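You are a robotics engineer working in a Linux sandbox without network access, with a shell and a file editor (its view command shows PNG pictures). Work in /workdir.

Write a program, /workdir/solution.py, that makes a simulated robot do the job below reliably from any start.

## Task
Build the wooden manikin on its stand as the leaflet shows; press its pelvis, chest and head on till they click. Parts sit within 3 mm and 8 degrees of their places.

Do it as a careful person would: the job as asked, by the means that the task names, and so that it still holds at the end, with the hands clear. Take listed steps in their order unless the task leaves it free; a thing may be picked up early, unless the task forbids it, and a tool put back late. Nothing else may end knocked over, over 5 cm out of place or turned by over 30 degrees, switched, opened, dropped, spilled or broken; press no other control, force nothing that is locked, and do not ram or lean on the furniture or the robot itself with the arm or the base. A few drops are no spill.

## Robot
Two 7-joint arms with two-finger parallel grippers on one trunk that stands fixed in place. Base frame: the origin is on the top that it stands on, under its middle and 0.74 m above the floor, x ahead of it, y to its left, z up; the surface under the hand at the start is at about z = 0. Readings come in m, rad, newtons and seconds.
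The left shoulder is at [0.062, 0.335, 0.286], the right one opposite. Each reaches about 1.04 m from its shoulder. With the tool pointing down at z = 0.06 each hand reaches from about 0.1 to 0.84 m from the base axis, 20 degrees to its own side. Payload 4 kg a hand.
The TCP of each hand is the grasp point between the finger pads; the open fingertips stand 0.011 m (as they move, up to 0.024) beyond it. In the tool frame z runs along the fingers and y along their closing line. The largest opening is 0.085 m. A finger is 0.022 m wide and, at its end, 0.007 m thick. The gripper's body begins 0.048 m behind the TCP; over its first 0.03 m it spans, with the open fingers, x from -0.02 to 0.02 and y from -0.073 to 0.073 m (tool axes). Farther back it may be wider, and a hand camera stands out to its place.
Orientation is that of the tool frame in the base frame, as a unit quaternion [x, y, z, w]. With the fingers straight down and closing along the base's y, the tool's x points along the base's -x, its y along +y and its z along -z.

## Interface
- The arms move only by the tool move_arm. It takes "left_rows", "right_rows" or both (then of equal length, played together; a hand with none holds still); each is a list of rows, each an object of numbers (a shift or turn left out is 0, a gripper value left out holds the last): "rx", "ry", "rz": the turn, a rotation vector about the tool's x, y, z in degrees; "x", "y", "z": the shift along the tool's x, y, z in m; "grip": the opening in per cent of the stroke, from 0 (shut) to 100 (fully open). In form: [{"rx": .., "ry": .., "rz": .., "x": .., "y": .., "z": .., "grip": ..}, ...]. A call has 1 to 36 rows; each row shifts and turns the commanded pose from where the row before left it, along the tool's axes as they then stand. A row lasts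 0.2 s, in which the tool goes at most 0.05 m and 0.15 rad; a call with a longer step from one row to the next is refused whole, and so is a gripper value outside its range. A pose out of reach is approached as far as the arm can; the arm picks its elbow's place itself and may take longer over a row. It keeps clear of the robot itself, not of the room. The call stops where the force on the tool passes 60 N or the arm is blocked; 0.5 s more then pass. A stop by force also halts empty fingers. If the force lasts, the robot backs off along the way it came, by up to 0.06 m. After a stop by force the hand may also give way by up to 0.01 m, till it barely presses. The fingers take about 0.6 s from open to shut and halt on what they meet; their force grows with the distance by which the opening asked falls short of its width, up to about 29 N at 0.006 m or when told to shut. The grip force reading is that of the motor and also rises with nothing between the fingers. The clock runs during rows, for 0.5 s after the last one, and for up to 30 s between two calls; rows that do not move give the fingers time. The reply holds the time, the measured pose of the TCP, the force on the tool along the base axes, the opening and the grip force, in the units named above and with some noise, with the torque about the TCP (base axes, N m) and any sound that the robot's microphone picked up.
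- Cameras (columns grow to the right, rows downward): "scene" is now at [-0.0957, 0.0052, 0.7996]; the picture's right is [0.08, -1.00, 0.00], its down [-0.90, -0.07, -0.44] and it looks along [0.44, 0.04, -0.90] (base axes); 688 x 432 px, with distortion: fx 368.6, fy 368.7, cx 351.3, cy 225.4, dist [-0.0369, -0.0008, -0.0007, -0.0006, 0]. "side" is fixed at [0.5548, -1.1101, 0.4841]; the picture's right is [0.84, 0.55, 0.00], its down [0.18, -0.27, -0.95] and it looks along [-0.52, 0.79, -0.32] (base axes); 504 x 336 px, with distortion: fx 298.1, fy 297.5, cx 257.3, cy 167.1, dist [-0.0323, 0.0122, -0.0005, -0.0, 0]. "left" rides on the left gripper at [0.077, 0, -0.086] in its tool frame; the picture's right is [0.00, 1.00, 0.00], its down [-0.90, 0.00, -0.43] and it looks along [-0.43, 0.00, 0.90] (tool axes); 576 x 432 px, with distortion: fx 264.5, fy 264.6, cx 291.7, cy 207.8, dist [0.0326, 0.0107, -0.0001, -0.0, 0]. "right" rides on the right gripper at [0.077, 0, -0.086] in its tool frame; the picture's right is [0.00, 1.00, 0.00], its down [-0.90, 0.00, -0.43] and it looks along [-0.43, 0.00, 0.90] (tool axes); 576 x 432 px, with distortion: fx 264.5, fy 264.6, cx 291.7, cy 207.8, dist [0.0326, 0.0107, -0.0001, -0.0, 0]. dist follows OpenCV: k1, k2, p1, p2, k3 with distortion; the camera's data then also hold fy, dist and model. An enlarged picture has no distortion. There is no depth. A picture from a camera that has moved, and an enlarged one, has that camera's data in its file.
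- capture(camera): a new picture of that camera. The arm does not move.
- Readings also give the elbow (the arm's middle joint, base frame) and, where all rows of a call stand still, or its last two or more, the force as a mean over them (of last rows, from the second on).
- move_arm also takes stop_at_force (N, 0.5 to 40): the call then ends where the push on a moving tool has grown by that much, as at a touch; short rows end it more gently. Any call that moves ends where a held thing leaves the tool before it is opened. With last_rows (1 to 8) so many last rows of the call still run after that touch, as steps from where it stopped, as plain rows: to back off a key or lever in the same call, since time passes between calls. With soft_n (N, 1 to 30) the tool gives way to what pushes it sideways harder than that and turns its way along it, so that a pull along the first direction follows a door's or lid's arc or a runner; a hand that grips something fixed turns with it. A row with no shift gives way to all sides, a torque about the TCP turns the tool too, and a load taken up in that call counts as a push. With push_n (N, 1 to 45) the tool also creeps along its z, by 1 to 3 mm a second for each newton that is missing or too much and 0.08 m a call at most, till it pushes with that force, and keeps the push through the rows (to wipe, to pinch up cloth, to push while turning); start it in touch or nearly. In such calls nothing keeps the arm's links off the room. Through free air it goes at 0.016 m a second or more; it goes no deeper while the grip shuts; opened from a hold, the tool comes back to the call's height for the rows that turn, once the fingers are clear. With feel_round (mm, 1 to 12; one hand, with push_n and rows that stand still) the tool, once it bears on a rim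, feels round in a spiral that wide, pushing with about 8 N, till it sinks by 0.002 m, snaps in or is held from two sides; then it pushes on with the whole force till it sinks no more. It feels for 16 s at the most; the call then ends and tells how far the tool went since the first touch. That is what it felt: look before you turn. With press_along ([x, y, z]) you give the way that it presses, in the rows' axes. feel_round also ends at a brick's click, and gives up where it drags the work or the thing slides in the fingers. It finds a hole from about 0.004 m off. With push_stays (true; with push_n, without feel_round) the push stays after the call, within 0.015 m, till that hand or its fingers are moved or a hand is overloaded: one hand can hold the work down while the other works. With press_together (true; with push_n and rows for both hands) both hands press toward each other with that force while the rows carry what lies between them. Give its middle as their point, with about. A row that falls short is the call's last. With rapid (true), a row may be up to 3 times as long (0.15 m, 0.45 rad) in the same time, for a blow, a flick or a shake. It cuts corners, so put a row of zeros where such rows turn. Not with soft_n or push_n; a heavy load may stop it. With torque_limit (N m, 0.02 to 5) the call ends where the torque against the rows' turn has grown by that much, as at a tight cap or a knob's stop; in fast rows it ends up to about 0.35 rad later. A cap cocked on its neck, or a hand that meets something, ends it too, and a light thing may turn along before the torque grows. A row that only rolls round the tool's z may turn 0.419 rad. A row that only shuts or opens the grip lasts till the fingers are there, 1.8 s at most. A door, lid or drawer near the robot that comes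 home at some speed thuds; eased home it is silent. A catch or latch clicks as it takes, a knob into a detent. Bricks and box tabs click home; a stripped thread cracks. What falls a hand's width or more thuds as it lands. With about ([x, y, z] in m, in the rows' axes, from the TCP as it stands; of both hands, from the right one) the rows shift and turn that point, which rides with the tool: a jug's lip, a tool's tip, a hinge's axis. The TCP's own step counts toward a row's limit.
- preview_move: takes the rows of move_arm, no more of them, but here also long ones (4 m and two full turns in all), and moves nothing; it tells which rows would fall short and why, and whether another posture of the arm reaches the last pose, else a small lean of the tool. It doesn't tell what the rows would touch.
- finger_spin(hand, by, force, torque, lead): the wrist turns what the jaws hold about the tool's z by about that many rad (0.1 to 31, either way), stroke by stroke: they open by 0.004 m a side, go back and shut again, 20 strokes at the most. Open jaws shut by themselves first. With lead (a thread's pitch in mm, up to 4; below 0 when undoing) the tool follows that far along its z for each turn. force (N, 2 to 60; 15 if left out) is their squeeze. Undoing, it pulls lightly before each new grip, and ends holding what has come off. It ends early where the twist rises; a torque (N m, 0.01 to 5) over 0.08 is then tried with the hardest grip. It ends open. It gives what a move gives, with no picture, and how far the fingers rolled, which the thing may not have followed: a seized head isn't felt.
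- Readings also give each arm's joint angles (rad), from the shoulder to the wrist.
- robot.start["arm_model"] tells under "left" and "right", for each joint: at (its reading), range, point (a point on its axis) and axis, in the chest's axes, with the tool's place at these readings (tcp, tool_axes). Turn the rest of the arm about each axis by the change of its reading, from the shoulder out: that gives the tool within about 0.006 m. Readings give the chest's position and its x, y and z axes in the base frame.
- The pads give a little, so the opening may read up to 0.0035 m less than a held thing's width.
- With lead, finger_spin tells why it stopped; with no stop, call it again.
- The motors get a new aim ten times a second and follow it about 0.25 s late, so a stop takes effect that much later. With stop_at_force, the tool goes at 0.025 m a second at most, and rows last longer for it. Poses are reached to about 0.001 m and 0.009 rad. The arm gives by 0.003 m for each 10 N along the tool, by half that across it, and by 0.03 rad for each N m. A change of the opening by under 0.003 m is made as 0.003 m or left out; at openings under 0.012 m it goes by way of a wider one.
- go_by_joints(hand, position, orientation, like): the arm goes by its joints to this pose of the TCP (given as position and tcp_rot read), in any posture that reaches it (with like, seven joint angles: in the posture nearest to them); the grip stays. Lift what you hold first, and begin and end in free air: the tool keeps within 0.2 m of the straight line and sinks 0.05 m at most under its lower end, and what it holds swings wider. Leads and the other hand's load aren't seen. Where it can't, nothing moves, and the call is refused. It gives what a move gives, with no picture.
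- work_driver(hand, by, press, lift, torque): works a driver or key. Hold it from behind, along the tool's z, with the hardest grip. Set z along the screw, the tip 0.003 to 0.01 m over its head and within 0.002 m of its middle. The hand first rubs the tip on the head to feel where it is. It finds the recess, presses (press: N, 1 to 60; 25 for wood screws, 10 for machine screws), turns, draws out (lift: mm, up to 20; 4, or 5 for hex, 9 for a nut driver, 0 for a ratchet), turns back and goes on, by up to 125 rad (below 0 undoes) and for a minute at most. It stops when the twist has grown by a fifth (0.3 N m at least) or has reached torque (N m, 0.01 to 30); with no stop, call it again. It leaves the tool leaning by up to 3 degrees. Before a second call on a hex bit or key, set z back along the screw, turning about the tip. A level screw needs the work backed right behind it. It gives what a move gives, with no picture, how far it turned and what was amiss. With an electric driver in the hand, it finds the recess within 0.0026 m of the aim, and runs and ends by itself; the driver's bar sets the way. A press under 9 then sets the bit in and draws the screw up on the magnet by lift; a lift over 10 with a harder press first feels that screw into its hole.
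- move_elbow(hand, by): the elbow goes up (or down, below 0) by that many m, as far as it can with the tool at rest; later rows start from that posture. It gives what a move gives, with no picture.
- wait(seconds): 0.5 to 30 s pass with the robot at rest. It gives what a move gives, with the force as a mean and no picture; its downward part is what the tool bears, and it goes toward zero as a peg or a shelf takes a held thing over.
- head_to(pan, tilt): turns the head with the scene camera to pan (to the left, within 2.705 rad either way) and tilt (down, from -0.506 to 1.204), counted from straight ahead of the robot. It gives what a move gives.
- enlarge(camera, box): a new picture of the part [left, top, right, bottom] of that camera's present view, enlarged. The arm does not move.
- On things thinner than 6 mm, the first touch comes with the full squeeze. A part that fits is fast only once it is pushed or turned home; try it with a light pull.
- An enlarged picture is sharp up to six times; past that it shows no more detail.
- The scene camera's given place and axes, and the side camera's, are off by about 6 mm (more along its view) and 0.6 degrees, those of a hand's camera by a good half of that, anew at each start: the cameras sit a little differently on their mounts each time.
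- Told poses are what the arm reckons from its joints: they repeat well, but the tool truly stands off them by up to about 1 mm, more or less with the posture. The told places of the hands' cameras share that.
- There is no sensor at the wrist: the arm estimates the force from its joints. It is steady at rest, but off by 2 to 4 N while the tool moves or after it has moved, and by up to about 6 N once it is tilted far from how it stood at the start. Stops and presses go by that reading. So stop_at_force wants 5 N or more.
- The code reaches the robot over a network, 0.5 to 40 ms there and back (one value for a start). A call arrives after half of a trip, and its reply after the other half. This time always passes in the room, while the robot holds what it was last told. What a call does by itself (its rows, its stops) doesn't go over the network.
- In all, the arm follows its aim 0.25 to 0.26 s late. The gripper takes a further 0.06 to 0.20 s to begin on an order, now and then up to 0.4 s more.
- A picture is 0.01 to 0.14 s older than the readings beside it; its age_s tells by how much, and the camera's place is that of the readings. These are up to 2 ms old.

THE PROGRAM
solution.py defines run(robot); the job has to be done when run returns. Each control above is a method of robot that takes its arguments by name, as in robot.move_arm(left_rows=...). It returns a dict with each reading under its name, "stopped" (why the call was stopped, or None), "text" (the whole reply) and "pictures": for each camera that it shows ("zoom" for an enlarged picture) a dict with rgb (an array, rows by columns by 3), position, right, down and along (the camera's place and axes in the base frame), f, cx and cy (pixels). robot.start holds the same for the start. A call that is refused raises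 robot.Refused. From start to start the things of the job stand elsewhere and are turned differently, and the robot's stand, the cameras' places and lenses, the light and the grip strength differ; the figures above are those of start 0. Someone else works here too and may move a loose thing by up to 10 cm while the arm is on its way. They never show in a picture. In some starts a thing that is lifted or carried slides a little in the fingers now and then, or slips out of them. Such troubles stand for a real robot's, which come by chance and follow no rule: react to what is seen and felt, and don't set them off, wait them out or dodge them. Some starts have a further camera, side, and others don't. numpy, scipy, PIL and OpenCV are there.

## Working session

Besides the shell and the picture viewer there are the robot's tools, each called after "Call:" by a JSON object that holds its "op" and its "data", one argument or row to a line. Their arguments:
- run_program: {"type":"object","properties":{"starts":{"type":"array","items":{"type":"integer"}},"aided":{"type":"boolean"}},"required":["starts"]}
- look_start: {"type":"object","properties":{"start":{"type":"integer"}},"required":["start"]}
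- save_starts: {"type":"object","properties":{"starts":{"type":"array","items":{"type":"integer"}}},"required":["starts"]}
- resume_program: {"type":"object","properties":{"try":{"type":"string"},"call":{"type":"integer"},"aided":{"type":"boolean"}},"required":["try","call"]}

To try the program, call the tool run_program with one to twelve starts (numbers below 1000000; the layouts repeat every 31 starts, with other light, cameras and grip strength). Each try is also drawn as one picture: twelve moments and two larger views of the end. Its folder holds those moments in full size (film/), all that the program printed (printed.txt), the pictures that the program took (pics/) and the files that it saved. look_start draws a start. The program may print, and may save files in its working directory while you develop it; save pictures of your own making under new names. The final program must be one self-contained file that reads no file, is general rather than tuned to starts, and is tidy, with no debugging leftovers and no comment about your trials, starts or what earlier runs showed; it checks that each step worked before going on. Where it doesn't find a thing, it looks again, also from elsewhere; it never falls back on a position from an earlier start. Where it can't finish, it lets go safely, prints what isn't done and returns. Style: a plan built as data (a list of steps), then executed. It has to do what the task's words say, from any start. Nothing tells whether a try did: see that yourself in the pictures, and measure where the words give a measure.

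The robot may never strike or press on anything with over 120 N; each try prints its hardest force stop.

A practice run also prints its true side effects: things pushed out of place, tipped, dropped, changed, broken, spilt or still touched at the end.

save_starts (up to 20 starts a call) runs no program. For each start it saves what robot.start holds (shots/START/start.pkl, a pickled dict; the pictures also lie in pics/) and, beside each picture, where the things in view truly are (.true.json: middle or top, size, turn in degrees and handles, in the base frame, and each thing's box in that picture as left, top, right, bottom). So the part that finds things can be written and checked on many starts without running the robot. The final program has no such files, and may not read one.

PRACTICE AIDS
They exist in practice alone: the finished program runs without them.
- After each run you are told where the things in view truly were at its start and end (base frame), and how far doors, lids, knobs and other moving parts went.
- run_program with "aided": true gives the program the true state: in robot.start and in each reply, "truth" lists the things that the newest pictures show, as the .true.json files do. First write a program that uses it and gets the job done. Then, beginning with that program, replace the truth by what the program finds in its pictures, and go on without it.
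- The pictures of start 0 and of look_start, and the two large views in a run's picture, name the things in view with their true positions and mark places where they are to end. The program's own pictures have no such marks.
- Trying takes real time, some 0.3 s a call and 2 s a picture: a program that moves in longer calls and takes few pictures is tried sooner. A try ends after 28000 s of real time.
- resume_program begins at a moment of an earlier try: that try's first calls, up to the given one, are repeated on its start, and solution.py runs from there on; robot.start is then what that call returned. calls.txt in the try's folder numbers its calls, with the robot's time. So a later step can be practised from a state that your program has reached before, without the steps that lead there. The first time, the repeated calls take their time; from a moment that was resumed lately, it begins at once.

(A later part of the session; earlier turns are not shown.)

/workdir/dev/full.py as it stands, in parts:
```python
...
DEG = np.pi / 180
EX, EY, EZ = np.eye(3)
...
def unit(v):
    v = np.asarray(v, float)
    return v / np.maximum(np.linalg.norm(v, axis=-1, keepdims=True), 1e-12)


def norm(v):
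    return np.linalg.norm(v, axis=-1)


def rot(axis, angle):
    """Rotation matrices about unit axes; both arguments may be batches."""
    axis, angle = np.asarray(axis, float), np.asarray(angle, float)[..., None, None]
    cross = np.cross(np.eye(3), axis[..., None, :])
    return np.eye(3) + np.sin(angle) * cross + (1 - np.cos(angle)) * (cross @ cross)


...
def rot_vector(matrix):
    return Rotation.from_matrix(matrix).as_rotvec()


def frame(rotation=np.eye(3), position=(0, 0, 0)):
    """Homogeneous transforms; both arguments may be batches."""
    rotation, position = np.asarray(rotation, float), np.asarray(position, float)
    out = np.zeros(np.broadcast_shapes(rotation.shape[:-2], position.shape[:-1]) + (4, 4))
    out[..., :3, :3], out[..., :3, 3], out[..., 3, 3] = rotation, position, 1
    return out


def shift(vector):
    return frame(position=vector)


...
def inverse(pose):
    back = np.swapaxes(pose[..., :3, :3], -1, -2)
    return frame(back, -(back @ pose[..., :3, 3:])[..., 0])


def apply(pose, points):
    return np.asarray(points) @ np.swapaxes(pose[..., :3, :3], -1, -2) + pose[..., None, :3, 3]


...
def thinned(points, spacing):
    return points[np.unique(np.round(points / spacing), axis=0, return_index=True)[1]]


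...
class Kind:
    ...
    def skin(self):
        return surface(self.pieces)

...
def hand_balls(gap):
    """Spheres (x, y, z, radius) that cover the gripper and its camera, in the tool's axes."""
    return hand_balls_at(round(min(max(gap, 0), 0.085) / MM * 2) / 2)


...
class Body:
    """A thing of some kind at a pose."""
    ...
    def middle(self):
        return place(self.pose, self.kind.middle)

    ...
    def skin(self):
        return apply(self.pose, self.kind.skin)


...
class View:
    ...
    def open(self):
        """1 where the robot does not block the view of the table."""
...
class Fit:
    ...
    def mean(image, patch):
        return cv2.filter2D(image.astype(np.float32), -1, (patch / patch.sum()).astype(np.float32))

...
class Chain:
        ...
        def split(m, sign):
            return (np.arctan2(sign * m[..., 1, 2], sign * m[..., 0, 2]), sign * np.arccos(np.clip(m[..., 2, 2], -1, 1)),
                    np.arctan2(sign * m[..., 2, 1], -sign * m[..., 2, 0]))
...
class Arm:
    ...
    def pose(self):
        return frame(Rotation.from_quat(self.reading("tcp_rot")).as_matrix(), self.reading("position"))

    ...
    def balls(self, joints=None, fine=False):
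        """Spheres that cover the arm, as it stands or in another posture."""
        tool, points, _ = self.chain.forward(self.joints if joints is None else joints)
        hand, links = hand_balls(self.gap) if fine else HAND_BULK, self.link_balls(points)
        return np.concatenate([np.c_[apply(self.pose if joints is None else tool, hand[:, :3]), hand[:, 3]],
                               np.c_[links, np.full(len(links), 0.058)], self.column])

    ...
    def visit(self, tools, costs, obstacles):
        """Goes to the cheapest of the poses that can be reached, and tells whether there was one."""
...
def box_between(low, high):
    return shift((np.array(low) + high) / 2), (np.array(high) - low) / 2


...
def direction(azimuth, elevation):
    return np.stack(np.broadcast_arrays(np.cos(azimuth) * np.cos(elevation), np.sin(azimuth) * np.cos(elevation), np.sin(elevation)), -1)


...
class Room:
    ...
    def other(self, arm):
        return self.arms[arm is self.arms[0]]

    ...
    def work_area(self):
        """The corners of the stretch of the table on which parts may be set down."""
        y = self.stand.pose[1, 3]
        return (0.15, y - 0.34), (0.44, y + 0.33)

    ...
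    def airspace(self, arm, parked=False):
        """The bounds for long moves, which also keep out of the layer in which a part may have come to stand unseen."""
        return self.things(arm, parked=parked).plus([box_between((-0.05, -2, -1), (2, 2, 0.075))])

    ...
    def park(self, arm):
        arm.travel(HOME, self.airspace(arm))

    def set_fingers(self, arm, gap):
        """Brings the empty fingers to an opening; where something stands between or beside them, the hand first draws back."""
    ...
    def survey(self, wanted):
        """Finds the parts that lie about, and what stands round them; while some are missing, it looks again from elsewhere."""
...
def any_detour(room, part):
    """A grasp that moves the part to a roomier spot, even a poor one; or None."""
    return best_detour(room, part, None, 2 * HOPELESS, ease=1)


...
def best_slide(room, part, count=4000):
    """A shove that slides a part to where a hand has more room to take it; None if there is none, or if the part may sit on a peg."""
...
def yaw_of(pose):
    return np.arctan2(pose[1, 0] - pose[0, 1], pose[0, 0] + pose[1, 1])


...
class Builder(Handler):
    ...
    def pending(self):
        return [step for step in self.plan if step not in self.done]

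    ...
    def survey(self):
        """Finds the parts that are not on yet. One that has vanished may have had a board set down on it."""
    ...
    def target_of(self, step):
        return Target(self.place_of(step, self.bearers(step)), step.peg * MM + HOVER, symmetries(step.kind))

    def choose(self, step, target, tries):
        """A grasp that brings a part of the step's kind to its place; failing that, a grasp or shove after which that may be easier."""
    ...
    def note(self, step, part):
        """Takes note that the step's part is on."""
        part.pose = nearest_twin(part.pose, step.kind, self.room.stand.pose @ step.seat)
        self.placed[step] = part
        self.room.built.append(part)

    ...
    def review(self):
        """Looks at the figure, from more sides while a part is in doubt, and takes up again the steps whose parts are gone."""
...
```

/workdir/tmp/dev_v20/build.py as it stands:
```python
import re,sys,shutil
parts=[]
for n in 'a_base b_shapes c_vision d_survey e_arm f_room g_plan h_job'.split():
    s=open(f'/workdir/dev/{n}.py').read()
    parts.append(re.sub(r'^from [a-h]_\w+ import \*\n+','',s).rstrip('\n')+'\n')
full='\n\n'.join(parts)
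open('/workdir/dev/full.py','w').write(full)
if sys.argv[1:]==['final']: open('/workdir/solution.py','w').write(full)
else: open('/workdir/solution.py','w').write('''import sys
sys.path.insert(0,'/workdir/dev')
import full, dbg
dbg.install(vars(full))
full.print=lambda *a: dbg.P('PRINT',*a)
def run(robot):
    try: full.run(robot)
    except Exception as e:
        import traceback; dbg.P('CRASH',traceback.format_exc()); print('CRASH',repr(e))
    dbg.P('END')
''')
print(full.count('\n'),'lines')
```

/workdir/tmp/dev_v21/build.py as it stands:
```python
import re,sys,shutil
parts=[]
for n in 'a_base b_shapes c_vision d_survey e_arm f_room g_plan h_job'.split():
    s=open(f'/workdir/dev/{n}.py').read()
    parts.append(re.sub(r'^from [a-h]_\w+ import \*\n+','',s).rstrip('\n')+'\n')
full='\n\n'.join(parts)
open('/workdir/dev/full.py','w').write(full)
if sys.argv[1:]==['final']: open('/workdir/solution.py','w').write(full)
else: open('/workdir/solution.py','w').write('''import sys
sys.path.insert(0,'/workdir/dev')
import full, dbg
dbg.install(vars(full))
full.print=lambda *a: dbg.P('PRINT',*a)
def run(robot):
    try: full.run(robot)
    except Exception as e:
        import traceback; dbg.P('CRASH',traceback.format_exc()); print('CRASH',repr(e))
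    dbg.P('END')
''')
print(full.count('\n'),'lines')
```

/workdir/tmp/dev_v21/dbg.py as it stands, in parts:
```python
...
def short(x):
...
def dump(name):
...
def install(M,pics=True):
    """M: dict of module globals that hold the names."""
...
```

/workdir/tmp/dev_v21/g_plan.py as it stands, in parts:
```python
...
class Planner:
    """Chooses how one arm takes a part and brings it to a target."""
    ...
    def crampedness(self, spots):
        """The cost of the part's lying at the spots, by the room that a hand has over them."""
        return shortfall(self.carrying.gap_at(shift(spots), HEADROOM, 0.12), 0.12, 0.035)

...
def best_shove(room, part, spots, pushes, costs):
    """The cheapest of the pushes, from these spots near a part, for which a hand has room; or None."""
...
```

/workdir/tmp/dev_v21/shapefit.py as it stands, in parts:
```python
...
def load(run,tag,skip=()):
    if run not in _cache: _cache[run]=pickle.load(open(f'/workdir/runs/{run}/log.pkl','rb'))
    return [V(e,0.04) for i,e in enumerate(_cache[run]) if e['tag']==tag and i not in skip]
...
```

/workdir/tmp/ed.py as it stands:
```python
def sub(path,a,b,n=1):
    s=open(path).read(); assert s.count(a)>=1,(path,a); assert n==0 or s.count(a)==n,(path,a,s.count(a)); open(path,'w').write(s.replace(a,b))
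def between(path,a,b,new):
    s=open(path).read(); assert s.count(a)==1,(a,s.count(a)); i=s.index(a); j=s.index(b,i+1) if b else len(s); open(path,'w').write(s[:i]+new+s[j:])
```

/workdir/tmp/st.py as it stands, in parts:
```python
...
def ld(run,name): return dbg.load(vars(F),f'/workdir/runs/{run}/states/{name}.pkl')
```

View /workdir/tmp/m.png

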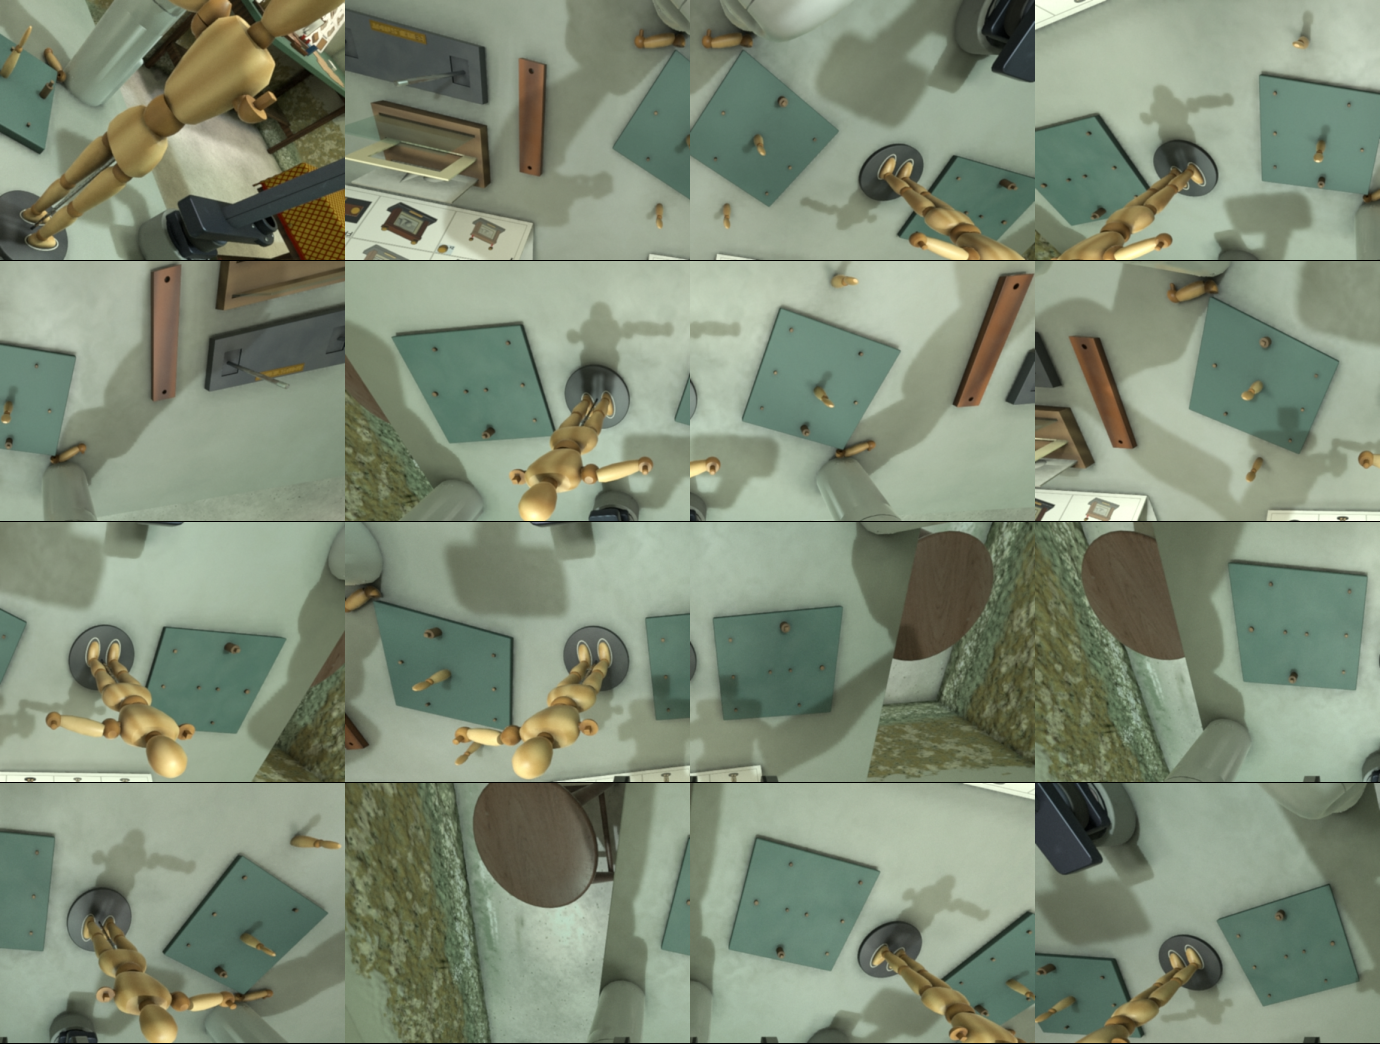

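```bash
cd /workdir && cat > solution.py <<'X'
import sys,re
sys.path.insert(0,'/workdir/dev')
import full, dbg
from full import *
dbg.install(vars(full))
def run(robot):
    b=dbg.load(vars(full),'/workdir/runs/039_start73/states/ready.pkl',robot)
    room=b.room; rng=np.random.default_rng(1)
    for arm in room.arms: arm.aim=arm.pose
    col=np.array([0.062,-0.335,0]); res=[]
    arm=room.arms[1]
    room.park(room.other(arm))
    for gap in (0,0.03,0.07):
        room.set_fingers(arm,gap)
        out=direction(0,0); tilt=45
        z=-(np.cos(tilt*DEG)*EZ+np.sin(tilt*DEG)*out); y=-np.cross(EZ,out); x=np.cross(y,z)
        tools=np.array([frame(np.c_[x,y,z],col+0.17*out+0.18*EZ)])
        ok=arm.visit(tools,np.zeros(1),room.airspace(arm))
        for k in range(40):
            out=direction(rng.uniform(-40,40)*DEG,0)
            la=np.arctan2(out[1],out[0])+rng.uniform(-85,85)*DEG; tilt=rng.uniform(30,65)
            z=-(np.cos(tilt*DEG)*EZ+np.sin(tilt*DEG)*direction(la,0)); y=unit(np.cross(EZ,z)); x=np.cross(y,z)
            R=np.c_[x,y,z]
            if R[2,0]<0: R=R@rot(EZ,np.pi)
            R=R@rot(EZ,rng.uniform(-60,60)*DEG)
            s=frame(R,col+0.15*out+0.035*EZ)
            ch=inverse(arm.aim)@s
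            rows=[dict(zip(("x","y","z","rx","ry","rz"),np.r_[ch[:3,3],rot_vector(ch[:3,:3])/DEG].tolist()))]+[dict(zip('xyz',(R.T@(-0.003*out)).tolist()))]*34
            r=robot.preview_move(right_rows=rows)
            t=[l for l in r['text'].split('\n') if not l.startswith(('left_','right_','chest','head'))][0]
            m=re.search(r'\(row (\d+): ([^;]*); short by ([\d.]+)',t)
            if not m: print(gap,t[:80]); continue
            n=int(m[1]); p=shift(-(0.003*(n-1)-float(m[3]))*out)@s
            hb=hand_balls(gap); c=apply(p,hb[:,:3]); d=norm(c[:,:2]-col[:2])-0.046-hb[:,3]
            res.append((gap,n,m[2],p))
            print(gap,n,m[2][:22],'r %.0f'%(1e3*norm(p[:2,3]-col[:2])),'finger %.0f'%(1e3*d[hb[:,3]<=0.012].min()),'body %.0f'%(1e3*d[hb[:,3]>0.012].min()),(R.T@-out).round(2))
    import pickle; pickle.dump(res,open('res.pkl','wb'))
X
```

```text
(no output)
```

Call:
{"op": "resume_program", "data": {
  "try": "039_start73",
  "call": 49
}}

```text
start 73: the program ran to its end; ended at 184 s after 127 calls; force stops 0; side effects: none; picture: runs/041_start73/film.png
truly, at the start (base frame, m): manikin foot middle [0.394, 0.199, 0.016], turned -26.0 degrees; manikin shin middle [0.423, -0.149, 0.036], turned -176.0 degrees; manikin thigh middle [0.176, 0.313, 0.036], turned -177.0 degrees; manikin foot middle [0.404, 0.006, 0.016], turned 22.0 degrees; manikin shin middle [0.145, -0.077, 0.036], turned 106.0 degrees; manikin thigh middle [0.273, -0.379, 0.05], turned -79.0 degrees; manikin waist middle [0.144, 0.165, 0.009], turned -59.0 degrees; manikin upper arm middle [0.252, 0.313, 0.008], turned -23.0 degrees; manikin forearm middle [0.246, -0.266, 0.052], turned -111.0 degrees; manikin upper arm middle [0.147,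 -0.344, 0.015], turned -80.0 degrees; manikin forearm middle [0.22, -0.331, 0.052], turned -111.0 degrees; manikin pelvis middle [0.116, 0.206, 0.013], turned -42.0 degrees; manikin chest middle [0.122, -0.192, 0.017], turned 33.0 degrees; manikin head middle [0.421, -0.068, 0.014], turned 55.0 degrees; manikin leaflet middle [0.595, -0.058, 0.133], turned -87.0 degrees; peg board middle [0.283, 0.18, 0.021], turned -90.0 degrees
truly, at the end (base frame, m): manikin foot middle [0.394, 0.199, 0.016], turned -26.0 degrees; manikin shin middle [0.423, -0.149, 0.036], turned -176.0 degrees; manikin thigh middle [0.176, 0.313, 0.036], turned -177.0 degrees; manikin foot middle [0.404, 0.006, 0.016], turned 22.0 degrees; manikin shin middle [0.145, -0.077, 0.036], turned 106.0 degrees; manikin thigh middle [0.273, -0.379, 0.05], turned -79.0 degrees; manikin waist middle [0.144, 0.165, 0.009], turned -59.0 degrees; manikin upper arm middle [0.252, 0.313, 0.008], turned -23.0 degrees; manikin forearm middle [0.246, -0.266, 0.052], turned -111.0 degrees; manikin upper arm middle [0.147, -0.344, 0.015], turned -80.0 degrees; manikin forearm middle [0.22, -0.331, 0.052], turned -111.0 degrees; manikin pelvis middle [0.116, 0.206, 0.013], turned -42.0 degrees; manikin chest middle [0.122, -0.192, 0.017], turned 33.0 degrees; manikin head middle [0.421, -0.068, 0.014], turned 55.0 degrees; peg board middle [0.249, -0.264, 0.021], turned -111.0 degrees; top rail middle [0.288, -0.525, 0.007], turned 0.0 degrees
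84  0.38]
0.07 20 the arm would meet the r 98 finger 12 body 53 [0.45 0.7  0.56]
0.07 31 the arm would meet the r 64 finger 11 body 11 [0.69 0.01 0.73]
0.07 25 the arm would meet the r 81 finger 21 body 8 [0.9  0.08 0.43]
0.07 25 the arm would meet the r 83 finger 6 body 7 [ 0.69 -0.53  0.49]
0.07 20 the arm would meet the r 99 finger 11 body 73 [0.06 0.72 0.69]
0.07 17 the arm would meet the r 106 finger 8 body 54 [-0.49 -0.85  0.2 ]
0.07 23 the arm would meet the r 90 finger 12 body 20 [0.66 0.55 0.51]
0.07 30 the arm would meet the r 67 finger 8 body 6 [0.76 0.12 0.63]
0.07 28 the arm would meet the r 73 finger 5 body 21 [ 0.65 -0.33  0.68]
0.07 21 the arm would meet the r 93 finger 9 body 4 [0.72 0.68 0.15]
0.07 31 the arm would meet the r 65 finger -10 body 8 [0.89 0.41 0.21]
0.07 28 the arm would meet the r 73 finger 9 body 18 [ 0.69 -0.24  0.69]
0.07 18 the arm would meet the r 104 finger 7 body 51 [-0.02 -0.96  0.27]
0.07 13 the arm would meet the r 117 finger 8 body 46 [-0.32  0.94  0.09]
0.07 27 the arm would meet the r 76 finger 12 body 18 [0.73 0.24 0.63]
0.07 15 the arm would meet the r 112 finger 9 body 52 [-0.33  0.93  0.16]
0.07 19 the arm would meet the r 100 finger 11 body 40 [ 0.43 -0.79  0.44]
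0.07 31 the arm would meet the r 63 finger 3 body 51 [ 0.58 -0.08  0.81]
0.07 12 joint 4 at its end (1  r 122 finger 38 body 9 [ 0.7  -0.71  0.11]
0.07 20 the arm would meet the r 98 finger 11 body 78 [-0.28  0.68  0.68]
0.07 24 the arm would meet the r 87 finger 12 body 45 [ 0.56 -0.46  0.69]
0.07 28 the arm would meet the r 73 finger 11 body 8 [0.75 0.21 0.63]
0.07 22 the arm would meet the r 92 finger 4 body 13 [ 0.54 -0.77  0.34]
0.07 21 the arm would meet the r 93 finger 6 body 38 [0.48 0.72 0.5 ]
0.07 21 the arm would meet the r 94 finger 12 body 5 [ 0.68 -0.65  0.35]
0.07 21 the arm would meet the r 93 finger 11 body 76 [0.34 0.56 0.76]
0.07 24 the arm would meet the r 86 finger 11 body 57 [ 0.58 -0.43  0.69]
0.07 17 the arm would meet the r 105 finger 11 body 53 [-0.21 -0.89  0.4 ]
0.07 19 the arm would meet the r 101 finger 11 body 53 [0.32 0.82 0.47]
0.07 6 joint 4, 7 at its end  r 139 finger 32 body 65 [-0.42  0.89  0.15]
0.07 19 the arm would meet the r 100 finger 10 body 66 [ 0.16 -0.77  0.61]
0.07 every row is in reach
0.07 20 the arm would meet the r 99 finger 11 body 79 [0.09 0.74 0.67]
0.07 34 the arm would meet the r 54 finger -15 body 26 [0.79 0.29 0.55]
0.07 18 the arm would meet the r 104 finger 13 body 32 [ 0.35 -0.9   0.25]
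```

```bash
cd /workdir && head -80 runs/041_start73/printed.txt | cut -c1-100
```

```text
0 1 joint 4, 7 at its end  r 207 finger 141 body 83 [0.9  0.42 0.13]
0 26 the arm would meet the r 81 finger 9 body 53 [ 0.54 -0.13  0.83]
0 25 the arm would meet the r 84 finger 8 body 32 [ 0.01 -0.99  0.14]
0 28 the arm would meet the r 73 finger 9 body 12 [0.42 0.8  0.43]
0 29 the arm would meet the r 70 finger 1 body 3 [0.81 0.12 0.58]
0 28 the arm would meet the r 73 finger 6 body 41 [-0.22 -0.78  0.58]
0 27 the arm would meet the r 78 finger 13 body 51 [0.18 0.78 0.59]
0 21 the arm would meet the r 95 finger 9 body 33 [-0.63  0.77  0.13]
0 28 the arm would meet the r 73 finger 5 body 25 [0.83 0.14 0.53]
0 27 the arm would meet the r 77 finger 7 body 55 [0.35 0.6  0.72]
0 28 the arm would meet the r 75 finger 9 body 36 [-0.14  0.91  0.39]
0 27 the arm would meet the r 78 finger 6 body 42 [ 0.59 -0.31  0.74]
0 29 the arm would meet the r 70 finger 3 body 12 [0.74 0.48 0.47]
0 25 joint 4 at its end (1  r 84 finger 8 body 32 [-0.28  0.88  0.37]
0 27 the arm would meet the r 77 finger 15 body 41 [0.18 0.89 0.42]
0 22 the arm would meet the r 92 finger 6 body 30 [-0.38 -0.92  0.09]
0 27 the arm would meet the r 75 finger 9 body 21 [ 0.43 -0.76  0.49]
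0 1 joint 4 at its end (1  r 211 finger 112 body 129 [0.12 0.99 0.11]
0 26 the arm would meet the r 80 finger 8 body 64 [0.53 0.39 0.75]
0 1 joint 4, 7 at its end  r 217 finger 153 body 124 [0.8  0.53 0.28]
0 28 the arm would meet the r 73 finger 3 body 30 [ 0.72 -0.34  0.61]
0 29 the arm would meet the r 71 finger 8 body 4 [ 0.73 -0.64  0.23]
0 27 the arm would meet the r 75 finger 4 body 38 [ 0.71 -0.09  0.69]
0 21 joint 4 at its end (1  r 94 finger 9 body 13 [ 0.24 -0.97  0.07]
0 29 the arm would meet the r 71 finger 1 body 12 [0.77 0.04 0.63]
0 25 the arm would meet the r 84 finger 11 body 65 [ 0.41 -0.33  0.85]
0 27 the arm would meet the r 76 finger 6 body 31 [ 0.74 -0.02  0.67]
0 28 the arm would meet the r 73 finger 7 body 7 [0.89 0.01 0.46]
0 28 the arm would meet the r 74 finger 7 body 47 [-0.2   0.79  0.58]
0 27 the arm would meet the r 77 finger 5 body 37 [ 0.6  -0.18  0.78]
0 28 the arm would meet the r 74 finger 12 body 43 [0.05 0.9  0.44]
0 27 the arm would meet the r 76 finger 8 body 4 [0.85 0.14 0.51]
0 28 the arm would meet the r 75 finger 7 body 17 [ 0.55 -0.62  0.56]
0 27 the arm would meet the r 76 finger 7 body 30 [0.69 0.43 0.58]
0 26 the arm would meet the r 78 finger 9 body 25 [0.19 0.95 0.26]
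0 28 the arm would meet the r 74 finger 4 body 34 [0.59 0.53 0.61]
0 24 the arm would meet the r 87 finger 20 body 4 [0.83 0.36 0.43]
0 27 the arm would meet the r 76 finger 12 body 34 [ 0.4  -0.8   0.45]
0 17 joint 4, 7 at its end  r 106 finger 42 body 5 [0.78 0.56 0.29]
0 27 the arm would meet the r 75 finger 7 body 41 [ 0.36 -0.73  0.59]
0.03 22 the arm would meet the r 92 finger 11 body 6 [0.48 0.87 0.13]
0.03 23 the arm would meet the r 89 finger 11 body 55 [-0.06 -0.81  0.58]
0.03 20 the arm would meet the r 96 finger 7 body 37 [-0.22  0.97  0.1 ]
0.03 27 the arm would meet the r 77 finger 3 body 17 [ 0.68 -0.35  0.64]
0.03 25 the arm would meet the r 83 finger 10 body 74 [0.4  0.17 0.9 ]
0.03 23 the arm would meet the r 90 finger 11 body 56 [ 0.39 -0.7   0.6 ]
0.03 28 the arm would meet the r 73 finger -3 body 50 [ 0.57 -0.31  0.76]
0.03 27 the arm would meet the r 77 finger 5 body 46 [0.57 0.16 0.81]
0.03 19 joint 4, 7 at its end  r 100 finger 24 body 27 [0.53 0.76 0.37]
0.03 25 the arm would meet the r 81 finger 8 body 21 [0.72 0.39 0.56]
0.03 23 the arm would meet the r 89 finger 11 body 64 [ 0.42 -0.43  0.8 ]
0.03 23 the arm would meet the r 89 finger 11 body 63 [0.16 0.78 0.6 ]
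0.03 22 the arm would meet the r 90 finger 9 body 37 [-0.2  -0.89  0.4 ]
0.03 26 the arm would meet the r 79 finger 2 body 16 [0.61 0.6  0.52]
0.03 24 the arm would meet the r 86 finger 9 body 47 [ 0.23 -0.84  0.48]
0.03 10 joint 4, 7 at its end  r 127 finger 35 body 47 [0.21 0.97 0.13]
0.03 23 the arm would meet the r 87 finger 11 body 46 [0.03 0.86 0.51]
0.03 24 the arm would meet the r 85 finger 9 body 19 [ 0.39 -0.85  0.34]
0.03 26 the arm would meet the r 79 finger 6 body 12 [0.65 0.74 0.19]
0.03 23 the arm would meet the r 88 finger 12 body 58 [-0.59  0.66  0.46]
0.03 26 the arm would meet the r 80 finger 4 body 10 [ 0.67 -0.55  0.5 ]
0.03 29 the arm would meet the r 72 finger 6 body 9 [0.87 0.01 0.49]
0.03 23 the arm would meet the r 88 finger 10 body 65 [-0.04  0.71  0.7 ]
0.03 24 the arm would meet the r 85 finger 7 body 23 [0.55 0.67 0.49]
0.03 1 joint 4 at its end (1  r 227 finger 140 body 144 [ 0.42 -0.89  0.2 ]
0.03 22 the arm would meet the r 93 finger 11 body 37 [-0.6   0.75  0.27]
0.03 14 joint 4 at its end (1  r 115 finger 23 body 45 [-0.67 -0.73  0.15]
0.03 24 the arm would meet the r 87 finger 16 body 3 [ 0.82 -0.28  0.5 ]
0.03 23 the arm would meet the r 90 finger 8 body 39 [-0.49  0.82  0.31]
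0.03 23 the arm would meet the r 90 finger 12 body 49 [0.28 0.81 0.52]
0.03 23 the arm would meet the r 90 finger 8 body 43 [-0.02 -0.96  0.28]
0.03 31 the arm would meet the r 64 finger -8 body 25 [0.82 0.26 0.52]
0.03 23 the arm would meet the r 89 finger 12 body 44 [-0.08  0.87  0.49]
0.03 20 the arm would meet the r 97 finger 28 body 5 [0.86 0.49 0.15]
0.03 22 the arm would meet the r 91 finger 10 body 38 [0.03 0.92 0.39]
0.03 27 the arm would meet the r 75 finger 4 body 28 [0.64 0.15 0.75]
0.03 24 the arm would meet the r 85 finger 10 body 68 [0.41 0.26 0.87]
0.03 20 the arm would meet the r 98 finger 10 body 38 [ 0.06 -0.98  0.17]
0.03 23 the arm would meet the r 90 finger 12 body 51 [-0.23 -0.83  0.51]
0.03 23 the arm would meet the r 89 finger 11 body 46 [0.28 0.81 0.52]
```

```bash
cd /workdir && cat tmp/ed.py tmp/st.py tmp/q2.py; grep -n "UPPER_ARM = " -B1 -A12 dev/b_shapes.py; sed -n '/^class Kind/,/^FOOT/p' dev/b_shapes.py | head -90
```

```text
def sub(path,a,b,n=1):
    s=open(path).read(); assert s.count(a)>=1,(path,a); assert n==0 or s.count(a)==n,(path,a,s.count(a)); open(path,'w').write(s.replace(a,b))
def between(path,a,b,new):
    s=open(path).read(); assert s.count(a)==1,(a,s.count(a)); i=s.index(a); j=s.index(b,i+1) if b else len(s); open(path,'w').write(s[:i]+new+s[j:])
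import sys,time; sys.path.insert(0,'/workdir/dev')
import numpy as np, full as F, dbg
from full import *
def ld(run,name): return dbg.load(vars(F),f'/workdir/runs/{run}/states/{name}.pkl')
from st import *
np.set_printoptions(precision=2,suppress=True)
for run,s,kinds in [('033_start61','s616',['foot']),('033_start61','s793',['foot']),('033_start61','s325',['foot','chest','thigh']),('033_start61','s80',None)]:
    b=ld(run,s); r=b.room
    for p in r.loose:
        if kinds and p.kind.name not in kinds: continue
        t=time.time(); sh=best_slide(r,p); pl=Planner(r,r.arms[0],p)
        print(s,dbg.short(p),'%.1f'%pl.crampedness(p.middle),dbg.short(sh) if sh else None,'%.1fs'%(time.time()-t),flush=True)
143-    [Hold((0, 0, 23), (0, 0, 26))], UPRIGHT + lying(80, (0,)) + lying(97, (0,)), turns=0, play=0.8)
144:UPPER_ARM = Kind(
145-    "upper arm",
146-    [loft([(0, 8.9), (5, 8.8), (9.4, 7.8), (13.6, 3.9)]),
147-     along_x([(8, 5.45), (14, 7.4), (25.9, 8.1), (40.6, 7.2), (50.5, 5.65)]) @ rot(EY, 19.1 * DEG).T + 11.3 * EZ,
148-     ball(-4.3, 8.3, -12.6, 1.1) + 55 * EX, round_peg(1.1, 11) + 55 * EX],
149-    [Hold((19, 0, 4.7), (29, 0, 1.3), rot(rot(EY, 19.1 * DEG) @ EX, roll * DEG) @ EY, abs(roll) / 60) for roll in range(-75, 91, 15)]
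150-    + [Hold((0, 0, 3), (0, 0, 5), rot(EZ, turn * DEG) @ EY, abs(turn) / 60) for turn in (-40, -20, 0, 20, 40)]
151-    + [Hold((55, 0, -4.3), (55, 0, -4.3), None, 3.0), Hold((0, 0, 6.8), (0, 0, 6.8), EZ, 2.0)] * 2
152-    + [Hold((27.2, 0, -0.2), (27.2, 0, -0.2), unit((72, 0, -10.4)), 2.0)] * 5,
153-    rolled(0, 45, -45, 100, -100, 140, -140, 180), lays=rolled(0, 28, -28, 42, -42))
154-FOREARM = Kind(
155-    "forearm",
156-    [loft([(0, 6.55), (11.8, 7.55), (22.4, 7.15), (40.3, 4.9)]), ball(44, 5.1, 40.3, 48),
class Kind:
    """A sort of part. Its origin is the mouth of its socket, and its z points up once it is seated."""

    def __init__(self, name, pieces, holds, rests, lays=None, turns=1, play=0.3):
        self.name, self.holds = name, holds
        self.turns = turns          # how many turns about its z look alike; 0 for all
        self.play = play * MM       # how far off its peg it may come down
        self.rests = rests          # its downward directions as it may be found,
        self.lays = lays or rests[:2]       # and as it may be set down
        self.pieces = [piece * MM for piece in pieces]
        self.corners = np.concatenate(self.pieces)
        self.middle = (self.corners.min(0) + self.corners.max(0)) / 2
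        self.radius = norm(self.corners - self.middle).max()

    @cached_property
    def skin(self):
        return surface(self.pieces)

    @cached_property
    def slants(self):
        """Downward directions all round, as for a part that is propped on something."""
        return [down for tilt in range(15, 180, 20)
                for down in lying(tilt, np.arange(0, 360 / (self.turns or 360), 22 / np.sin(tilt * DEG)))]

    @cached_property
    def volume(self):
        return sum(ConvexHull(piece).volume for piece in self.pieces)

    @cached_property
    def balls(self):
        """Few small spheres that stand for the part while it is carried."""
        points = thinned(self.skin, 0.007)
        return np.c_[points, np.full(len(points), 0.0005)]

    @cached_property
    def core(self):
        """Few points just under the skin."""
        return thinned(surface(self.pieces, 0.0018), 0.006)


def lying(tilt, ways):
    """Downward directions, in a part's own axes, when its z is tilted by so many degrees."""
    return [rot(EZ, way * DEG) @ rot(EX, tilt * DEG) @ -EZ for way in ways]


def rolled(*rolls):
    """The same for the upper arm, when it is rolled about its length."""
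    return [rot(EX, roll * DEG) @ rot(EY, 12 * DEG * np.cos(roll * DEG)) @ -EZ for roll in rolls]


UPRIGHT = [-EZ]
FOOT = Kind(
```

```bash
cd /workdir/tmp && python - <<'X'
from ed import *
sub('../dev/e_arm.py','''        """Spheres that cover the arm, as it stands or in another posture."""''','''        """Spheres that cover the arm, as it stands or in another posture; the fine ones leave out the margins."""''')
sub('../dev/e_arm.py','''np.c_[links, np.full(len(links), 0.058)], self.column])''','''np.c_[links, np.full(len(links), 0.058)], self.column - (0, 0, 0, 0.011 * fine)])''')
X
cd .. && python dev/build.py && cat > solution.py <<'X'
import sys
sys.path.insert(0,'/workdir/dev')
import full, dbg
from full import *
dbg.install(vars(full))
full.print=lambda *a: dbg.P('PRINT',*a)
def run(robot):
    b=dbg.load(vars(full),'/workdir/runs/039_start73/states/ready.pkl',robot)
    for arm in b.room.arms: arm.aim=arm.pose
    b.plan=b.plan
    stop=[s for s in b.plan if str(s)=='put on the right upper arm'][0]
    for s in b.plan:
        if s is stop: break
        if isinstance(s,Put): b.note(s,Body(s.kind,b.room.stand.pose@s.seat)); b.clicks[s]=0
        b.done.add(s)
    dbg.STATE['builder']=b
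    b.room.unseen=b.room.unseen+[box_between((0.2,-0.15,0),(0.3,0.13,0.32))]
    b.room.unseen=b.room.unseen[::-1][:1]+b.room.unseen[:-1]
    b.review(); b.survey(); dbg.dump('found')
    dbg.P([dbg.short(p) for p in b.room.loose])
X
```

```text
2494 lines
```

Call:
{"op": "resume_program", "data": {
  "try": "038_start73",
  "call": 799
}}

```text
start 73: the program ran to its end; ended at 1491 s after 38 calls; force stops 0; side effects: none; picture: runs/042_start73/film.png
truly, at the start (base frame, m): manikin foot middle [0.394, 0.199, 0.016], turned -26.0 degrees; manikin shin middle [0.423, -0.149, 0.036], turned -176.0 degrees; manikin thigh middle [0.176, 0.313, 0.036], turned -177.0 degrees; manikin foot middle [0.404, 0.006, 0.016], turned 22.0 degrees; manikin shin middle [0.145, -0.077, 0.036], turned 106.0 degrees; manikin thigh middle [0.273, -0.379, 0.05], turned -79.0 degrees; manikin waist middle [0.144, 0.165, 0.009], turned -59.0 degrees; manikin upper arm middle [0.252, 0.313, 0.008], turned -23.0 degrees; manikin forearm middle [0.246, -0.266, 0.052], turned -111.0 degrees; manikin upper arm middle [0.147, -0.344, 0.015], turned -80.0 degrees; manikin forearm middle [0.22, -0.331, 0.052], turned -111.0 degrees; manikin pelvis middle [0.116, 0.206, 0.013], turned -42.0 degrees; manikin chest middle [0.122, -0.192, 0.017], turned 33.0 degrees; manikin head middle [0.421, -0.068, 0.014], turned 55.0 degrees; manikin leaflet middle [0.595, -0.058, 0.133], turned -87.0 degrees; peg board middle [0.283, 0.18, 0.021], turned -90.0 degrees
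truly, at the end (base frame, m): manikin foot middle [0.241, -0.026, 0.026], turned -90.0 degrees; manikin shin middle [0.25, -0.026, 0.067], turned -6.0 degrees; manikin thigh middle [0.25, 0.007, 0.128], turned -76.0 degrees; manikin foot middle [0.24, 0.007, 0.026], turned -90.0 degrees; manikin shin middle [0.25, 0.007, 0.067], turned 113.0 degrees; manikin thigh middle [0.25, -0.027, 0.128], turned 52.0 degrees; manikin waist middle [0.25, -0.01, 0.198], turned 154.0 degrees; manikin upper arm middle [0.25, -0.075, 0.245], turned -90.0 degrees; manikin forearm middle [0.246, -0.266, 0.052], turned -111.0 degrees; manikin upper arm middle [0.125, -0.349, 0.008], turned -85.0 degrees; manikin forearm middle [0.393, -0.281, 0.038], turned -117.0 degrees; manikin pelvis middle [0.25, -0.01, 0.188], turned -90.0 degrees; manikin chest middle [0.25, -0.01, 0.243], turned -90.0 degrees; manikin head middle [0.25, -0.01, 0.289], turned 84.0 degrees; acrylic pane middle [0.33, -0.68, 0.053], turned -90.0 degrees; window mount middle [0.37, -0.68, 0.053], turned -90.0 degrees
```

```bash
cd /workdir && cut -c1-220 runs/042_start73/log.txt | tail -30; ls runs/042_start73 runs/042_start73/states; tail -2 runs/042_start73/calls.txt
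```

```text
  450 c0    note put on the left foot foot@[240.34 -27.16  26.  ]
  450 c0    note put on the right foot foot@[240.31   6.84  26.  ]
  450 c0    note put on the left shin shin@[249.84 -27.15  67.5 ]
  450 c0    note put on the right shin shin@[249.81   6.85  67.5 ]
  450 c0    note put on the left thigh thigh@[249.84 -27.15 128.5 ]
  450 c0    note put on the right thigh thigh@[249.81   6.85 128.5 ]
  450 c0    note put on the pelvis pelvis@[249.83 -10.15 187.5 ]
  450 c0    note put on the waist waist@[249.83 -10.15 198.1 ]
  450 c0    note put on the chest chest@[249.83 -10.15 242.5 ]
  450 c0    note put on the head head@[249.83 -10.15 289.  ]
  450 c0    note put on the left upper arm upper arm@[249.88 -75.33 245.66]
  450 c0    review
  458 c4     fit1 locate foot d[-0.  -0.1 -0. ] r[ 0.4  0.1 -0.3] 48-2/50 a0.87 | stand d[-0.1 -0.   0. ] r[-0. -0. -0.] 33-0/33 a0.87 doubt 1.011
  458 c4     fit2 locate foot d[-0.1 -0.4  0.1] r[0.6 0.  0.9] 67-2/69 a0.90 | stand d[-0.1  0.1  0. ] r[-0.  0. -0.] 34-0/34 a0.87 doubt 0.988
  458 c4     fit3 locate shin d[-0.2 -0.2  0.3] r[ 0.4 -0.3 -0. ] 34-6/40 a0.77 | foot d[-0.1 -0.1 -0. ] r[ 0.1  0.  -0.1] 48-2/50 a0.87 doubt 1.105
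  458 c4     fit4 locate shin d[ 0.1 -0.3 -0.2] r[0.6 0.1 0. ] 44-4/49 a0.83 | foot d[-0.2 -0.4  0.1] r[0.1 0.  0.7] 68-2/70 a0.90 doubt 1.043
  458 c4     fit5 locate thigh d[ 1.3 -0.4  1. ] r[ 0.5  2.1 -0.1] 26-9/35 a0.68 | shin d[-0.3 -0.1  0.1] r[ 0.1 -0.2 -0. ] 34-6/40 a0.77 doubt 1.361
  458 c4     fit6 locate thigh d[ 0.2  0.6 -0.2] r[-0.6  0.2 -0.1] 59-11/70 a0.79 | shin d[-0.  -0.1  0.2] r[0.2 0.  0. ] 44-7/51 a0.79 doubt 1.253
  458 c4     fit7 locate pelvis d[-0.   0.2  0.6] r[-0.3  0.1 -0.1] 50-3/59 a0.86 | thigh d[ 0.2 -0.1  0.3] r[0.  0.3 0. ] 20-13/33 a0.58 | thigh d[ 0.3  0.7 -0.3] r[-0.1  0.1 -0. ] 59-9/68 a0.81 doubt 1.422
  458 c4     fit8 locate waist d[-0.1  0.1  0.3] r[-0.2 -0.1 -0.1] 28-3/31 a0.79 | pelvis d[0.  0.  0.3] r[-0.1  0.   0. ] 50-3/60 a0.86 doubt 1.138
  458 c4     fit9 locate chest d[-0.1 -0.8  0.6] r[ 1.  -0.  -0.7] 49-3/94 a0.86 | pelvis d[0.  0.1 0.2] r[-0.1  0.   0.1] 50-3/59 a0.86 doubt 1.220
  458 c4     fit10 locate head d[-0.1  0.6  0.7] r[-0.9 -0.7 -0.1] 62-4/84 a0.87 | chest d[-0.2 -0.5  0.4] r[ 0.2 -0.  -0.6] 49-2/97 a0.87 doubt 1.313
  458 c4     fit11 locate upper arm d[0. 0. 0.] r[0. 0. 0.] 0-0/0 a0.50 | chest d[-0.1 -0.5  0.4] r[ 0.2  0.1 -0.6] 48-2/96 a0.87 doubt 1.251
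  466 c8     fit12 locate upper arm d[ 1.3 -0.2  0.4] r[ 2.5 -1.   1.5] 0-0/3,201-0/208 a0.97 | chest d[-0.3 -0.2  0.8] r[-0.  -0.3  0.6] 50-1/96,60-1/62 a0.94 doubt 0.683
  466 c8    survey 
  492 c38   found 3 of 3 views 16 []
  492 c38   ['upper arm@[ 124.87 -349.44    7.8 ]', 'forearm@[ 392.92 -281.35   37.16]', 'forearm@[ 245.44 -266.08   52.61]']
runs/042_start73:
calls.txt
film
film.png
fits
log.txt
pics
printed.txt
solution.py
states
sv1.pkl

runs/042_start73/states:
found.pkl
836 1491.0 s enlarge
837 1491.0 s enlarge
```

```bash
cd /workdir/tmp && cat > q3.py <<'X'
from st import *
np.set_printoptions(precision=3,suppress=True)
b=ld('042_start73','found'); r=b.room
step=b.pending()[0]; print(step)
p=r.loose[0]; print(p.pose, p.skin.min(0),p.skin.max(0)); print([(q[:3,3],np.degrees(yaw_of(q)),h) for q,h in r.boards])
for k in range(3):
    t=time.time(); print('slide',dbg.short(best_slide(r,p)),time.time()-t)
t=time.time(); print('any',dbg.short(any_detour(r,p)),time.time()-t)
t=time.time()
try: print(dbg.short(b.choose(step,b.target_of(step),0)))
except Trouble as e: print(e)
print(time.time()-t)
X
python q3.py
```

```text
put on the right upper arm
[[ 0.067 -0.1   -0.993  0.124]
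 [-0.997 -0.048 -0.063 -0.322]
 [-0.042  0.994 -0.103  0.009]
 [ 0.     0.     0.     1.   ]] [ 0.11  -0.385 -0.001] [ 0.14  -0.314  0.018]
[(array([0.28, 0.18, 0.  ]), np.float64(0.0), array([0.091, 0.101, 0.014])), (array([ 0.248, -0.262,  0.   ]), np.float64(69.10223388671875), array([0.103, 0.092, 0.014]))]
slide  0.7531676292419434
slide  0.4332876205444336
slide  0.45061349868774414
any  0.4830162525177002
G(left forearm@[ 245.442 -266.077   52.606] w14.7 gap19.7 cost1.9 z[-0.25  -0.109 -0.962] rise8)
5.377542734146118
```

```bash
cd /workdir/tmp && python - <<'X'
from ed import *
between('../dev/g_plan.py','def best_slide(','def depths_under','''def best_slide(room, part, count=12000):
    """A shove that slides a part, or swings one end of it, to where a hand has more room; None if there is none, or if it may sit on a peg."""
    rng, floor = room.rng, room.floor(part.middle[None])[0]
    if part.skin[:, 2].min() > floor + 0.004 or floor > 0 and part.pose[2, 2] > 0.8:
        return None
    planner, body = Planner(room, room.arms[0], part), np.r_[[part.middle], thinned(part.skin, 0.01)]
    ways, lengths = direction(rng.uniform(0, 2 * np.pi, count), 0), rng.uniform(0.025, 0.12, (count, 1))
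    sides = np.cross(EZ, ways)
    along, across = (each @ (body - part.middle).T for each in (ways, sides))
    aside = np.take_along_axis(across, rng.integers(len(body), size=(count, 1)), 1) * rng.integers(2, size=(count, 1))
    lead = rng.uniform(0.012, 0.02, (count, 1))
    behind = lead - np.where(np.abs(across - aside) < 0.014, along, np.inf).min(1, keepdims=True)
    moves = (lengths * np.clip(1 + (across - aside) * aside / part.kind.radius ** 2 / 2, 0, 1))[..., None] * ways[:, None]
    paths = (body + np.linspace(0.25, 1, 4)[:, None, None] * moves[:, None]).reshape(count, -1, 3)
    barred = (room.floor(paths) > floor).mean(1) + (planner.carrying.gap(paths[..., None, :], np.zeros(1), 0.008) < 0.007).mean(1)
    spots = np.r_[[part.middle], part.middle + moves[:, 0]]
    astray, cramped = norm(spots[:, :2] - np.clip(spots[:, :2], *room.work_area())), planner.crampedness(spots)
    costs = (cramped + astray / 0.02)[1:] + np.abs(aside[:, 0]) / 0.01 + barred / 0.03
    useful = (astray[1:] <= astray[0]) & (cramped[1:] < cramped[0] + 1) & (barred < 0.3)
    return best_shove(room, part, (part.middle + aside * sides - behind * ways)[useful], ((lead + lengths) * ways)[useful], costs[useful])


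''')
X
python ../dev/build.py; cat > q3.py <<'X'
from st import *
np.set_printoptions(precision=3,suppress=True)
b=ld('042_start73','found'); r=b.room
step=b.pending()[0]; print(step)
p=r.loose[0]
bs=F.best_shove
def bs2(room,part,spots,pushes,costs):
    print(len(spots),np.sort(costs)[[0,len(costs)//2]] if len(costs) else ''); return bs(room,part,spots,pushes,costs)
F.best_shove=bs2
for k in range(6):
    t=time.time(); print('slide',dbg.short(best_slide(r,p)),time.time()-t)
X
python q3.py
```

```text
2500 lines
put on the right upper arm
766 [14.956 23.271]
slide  1.8705205917358398
733 [14.866 23.203]
slide  1.3045845031738281
687 [15.182 23.026]
slide  1.2380728721618652
709 [14.898 23.063]
slide  1.3738946914672852
690 [15.296 22.767]
slide  1.3078899383544922
699 [14.779 22.989]
slide  1.195148229598999
```

```bash
cd /workdir/tmp && cat > q4.py <<'X'
from st import *
np.set_printoptions(precision=3,suppress=True)
b=ld('042_start73','found'); r=b.room
p=r.loose[0]
got={}
def bs2(room,part,spots,pushes,costs): got.update(spots=spots,pushes=pushes,costs=costs)
F.best_shove=bs2
best_slide(r,p,40000)
spots,pushes,costs=got['spots'],got['pushes'],got['costs']
col=np.array([0.062,-0.335])
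d=norm(spots[:,:2]-col); print(len(spots),np.percentile(d,[0,25,50,75,90,99,100]))
import matplotlib; matplotlib.use('Agg'); import matplotlib.pyplot as plt
plt.figure(figsize=(8,8)); plt.plot(p.skin[:,0],p.skin[:,1],'.',ms=1,c='orange')
for rad in (0.046,0.059): plt.gca().add_patch(plt.Circle(col,rad,fill=False))
pose,h=r.boards[1]; c=apply(pose,np.array([(1,1,0),(1,-1,0),(-1,-1,0),(-1,1,0),(1,1,0)])*h); plt.plot(c[:,0],c[:,1],'g')
k=d>0.066
plt.quiver(spots[k,0],spots[k,1],pushes[k,0],pushes[k,1],angles='xy',scale_units='xy',scale=1,width=0.001)
plt.axis('equal'); plt.xlim(0,0.25); plt.ylim(-0.47,-0.22); plt.savefig('m.png',dpi=80)
X
python q4.py
```

```text
2352 [0.026 0.032 0.035 0.046 0.084 0.095 0.103]Traceback (most recent call last):
  File "/workdir/tmp/q4.py", line 12, in <module>
    import matplotlib; matplotlib.use('Agg'); import matplotlib.pyplot as plt
    ^^^^^^^^^^^^^^^^^
ModuleNotFoundError: No module named 'matplotlib'
```

```bash
cd /workdir/tmp && python - <<'X'
s=open('q4.py').read(); s=s[:s.index('import matplotlib')]+'''
im=np.full((750,750,3),255,np.uint8)
px=lambda q:(int((q[0])*3000),int((-0.22-q[1])*3000))
for q in p.skin: cv2.circle(im,px(q),1,(0,160,255),-1)
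for rad in (0.046,0.059): cv2.circle(im,px(col),int(rad*3000),(0,0,0))
pose,h=r.boards[1]; c=apply(pose,np.array([(1,1,0),(1,-1,0),(-1,-1,0),(-1,1,0),(1,1,0)])*h)
cv2.polylines(im,[np.array([px(q) for q in c])],True,(0,160,0))
k=d>0.066
for a,e in list(zip(spots[k],pushes[k]))[::8]: cv2.arrowedLine(im,px(a),px(a+e),(200,0,0),1,tipLength=0.03); cv2.circle(im,px(a),3,(0,0,255),-1)
cv2.imwrite('m.png',im)
'''
open('q4.py','w').write(s)
X
python q4.py
```

```text
2352 [0.026 0.032 0.035 0.046 0.084 0.095 0.103]
```

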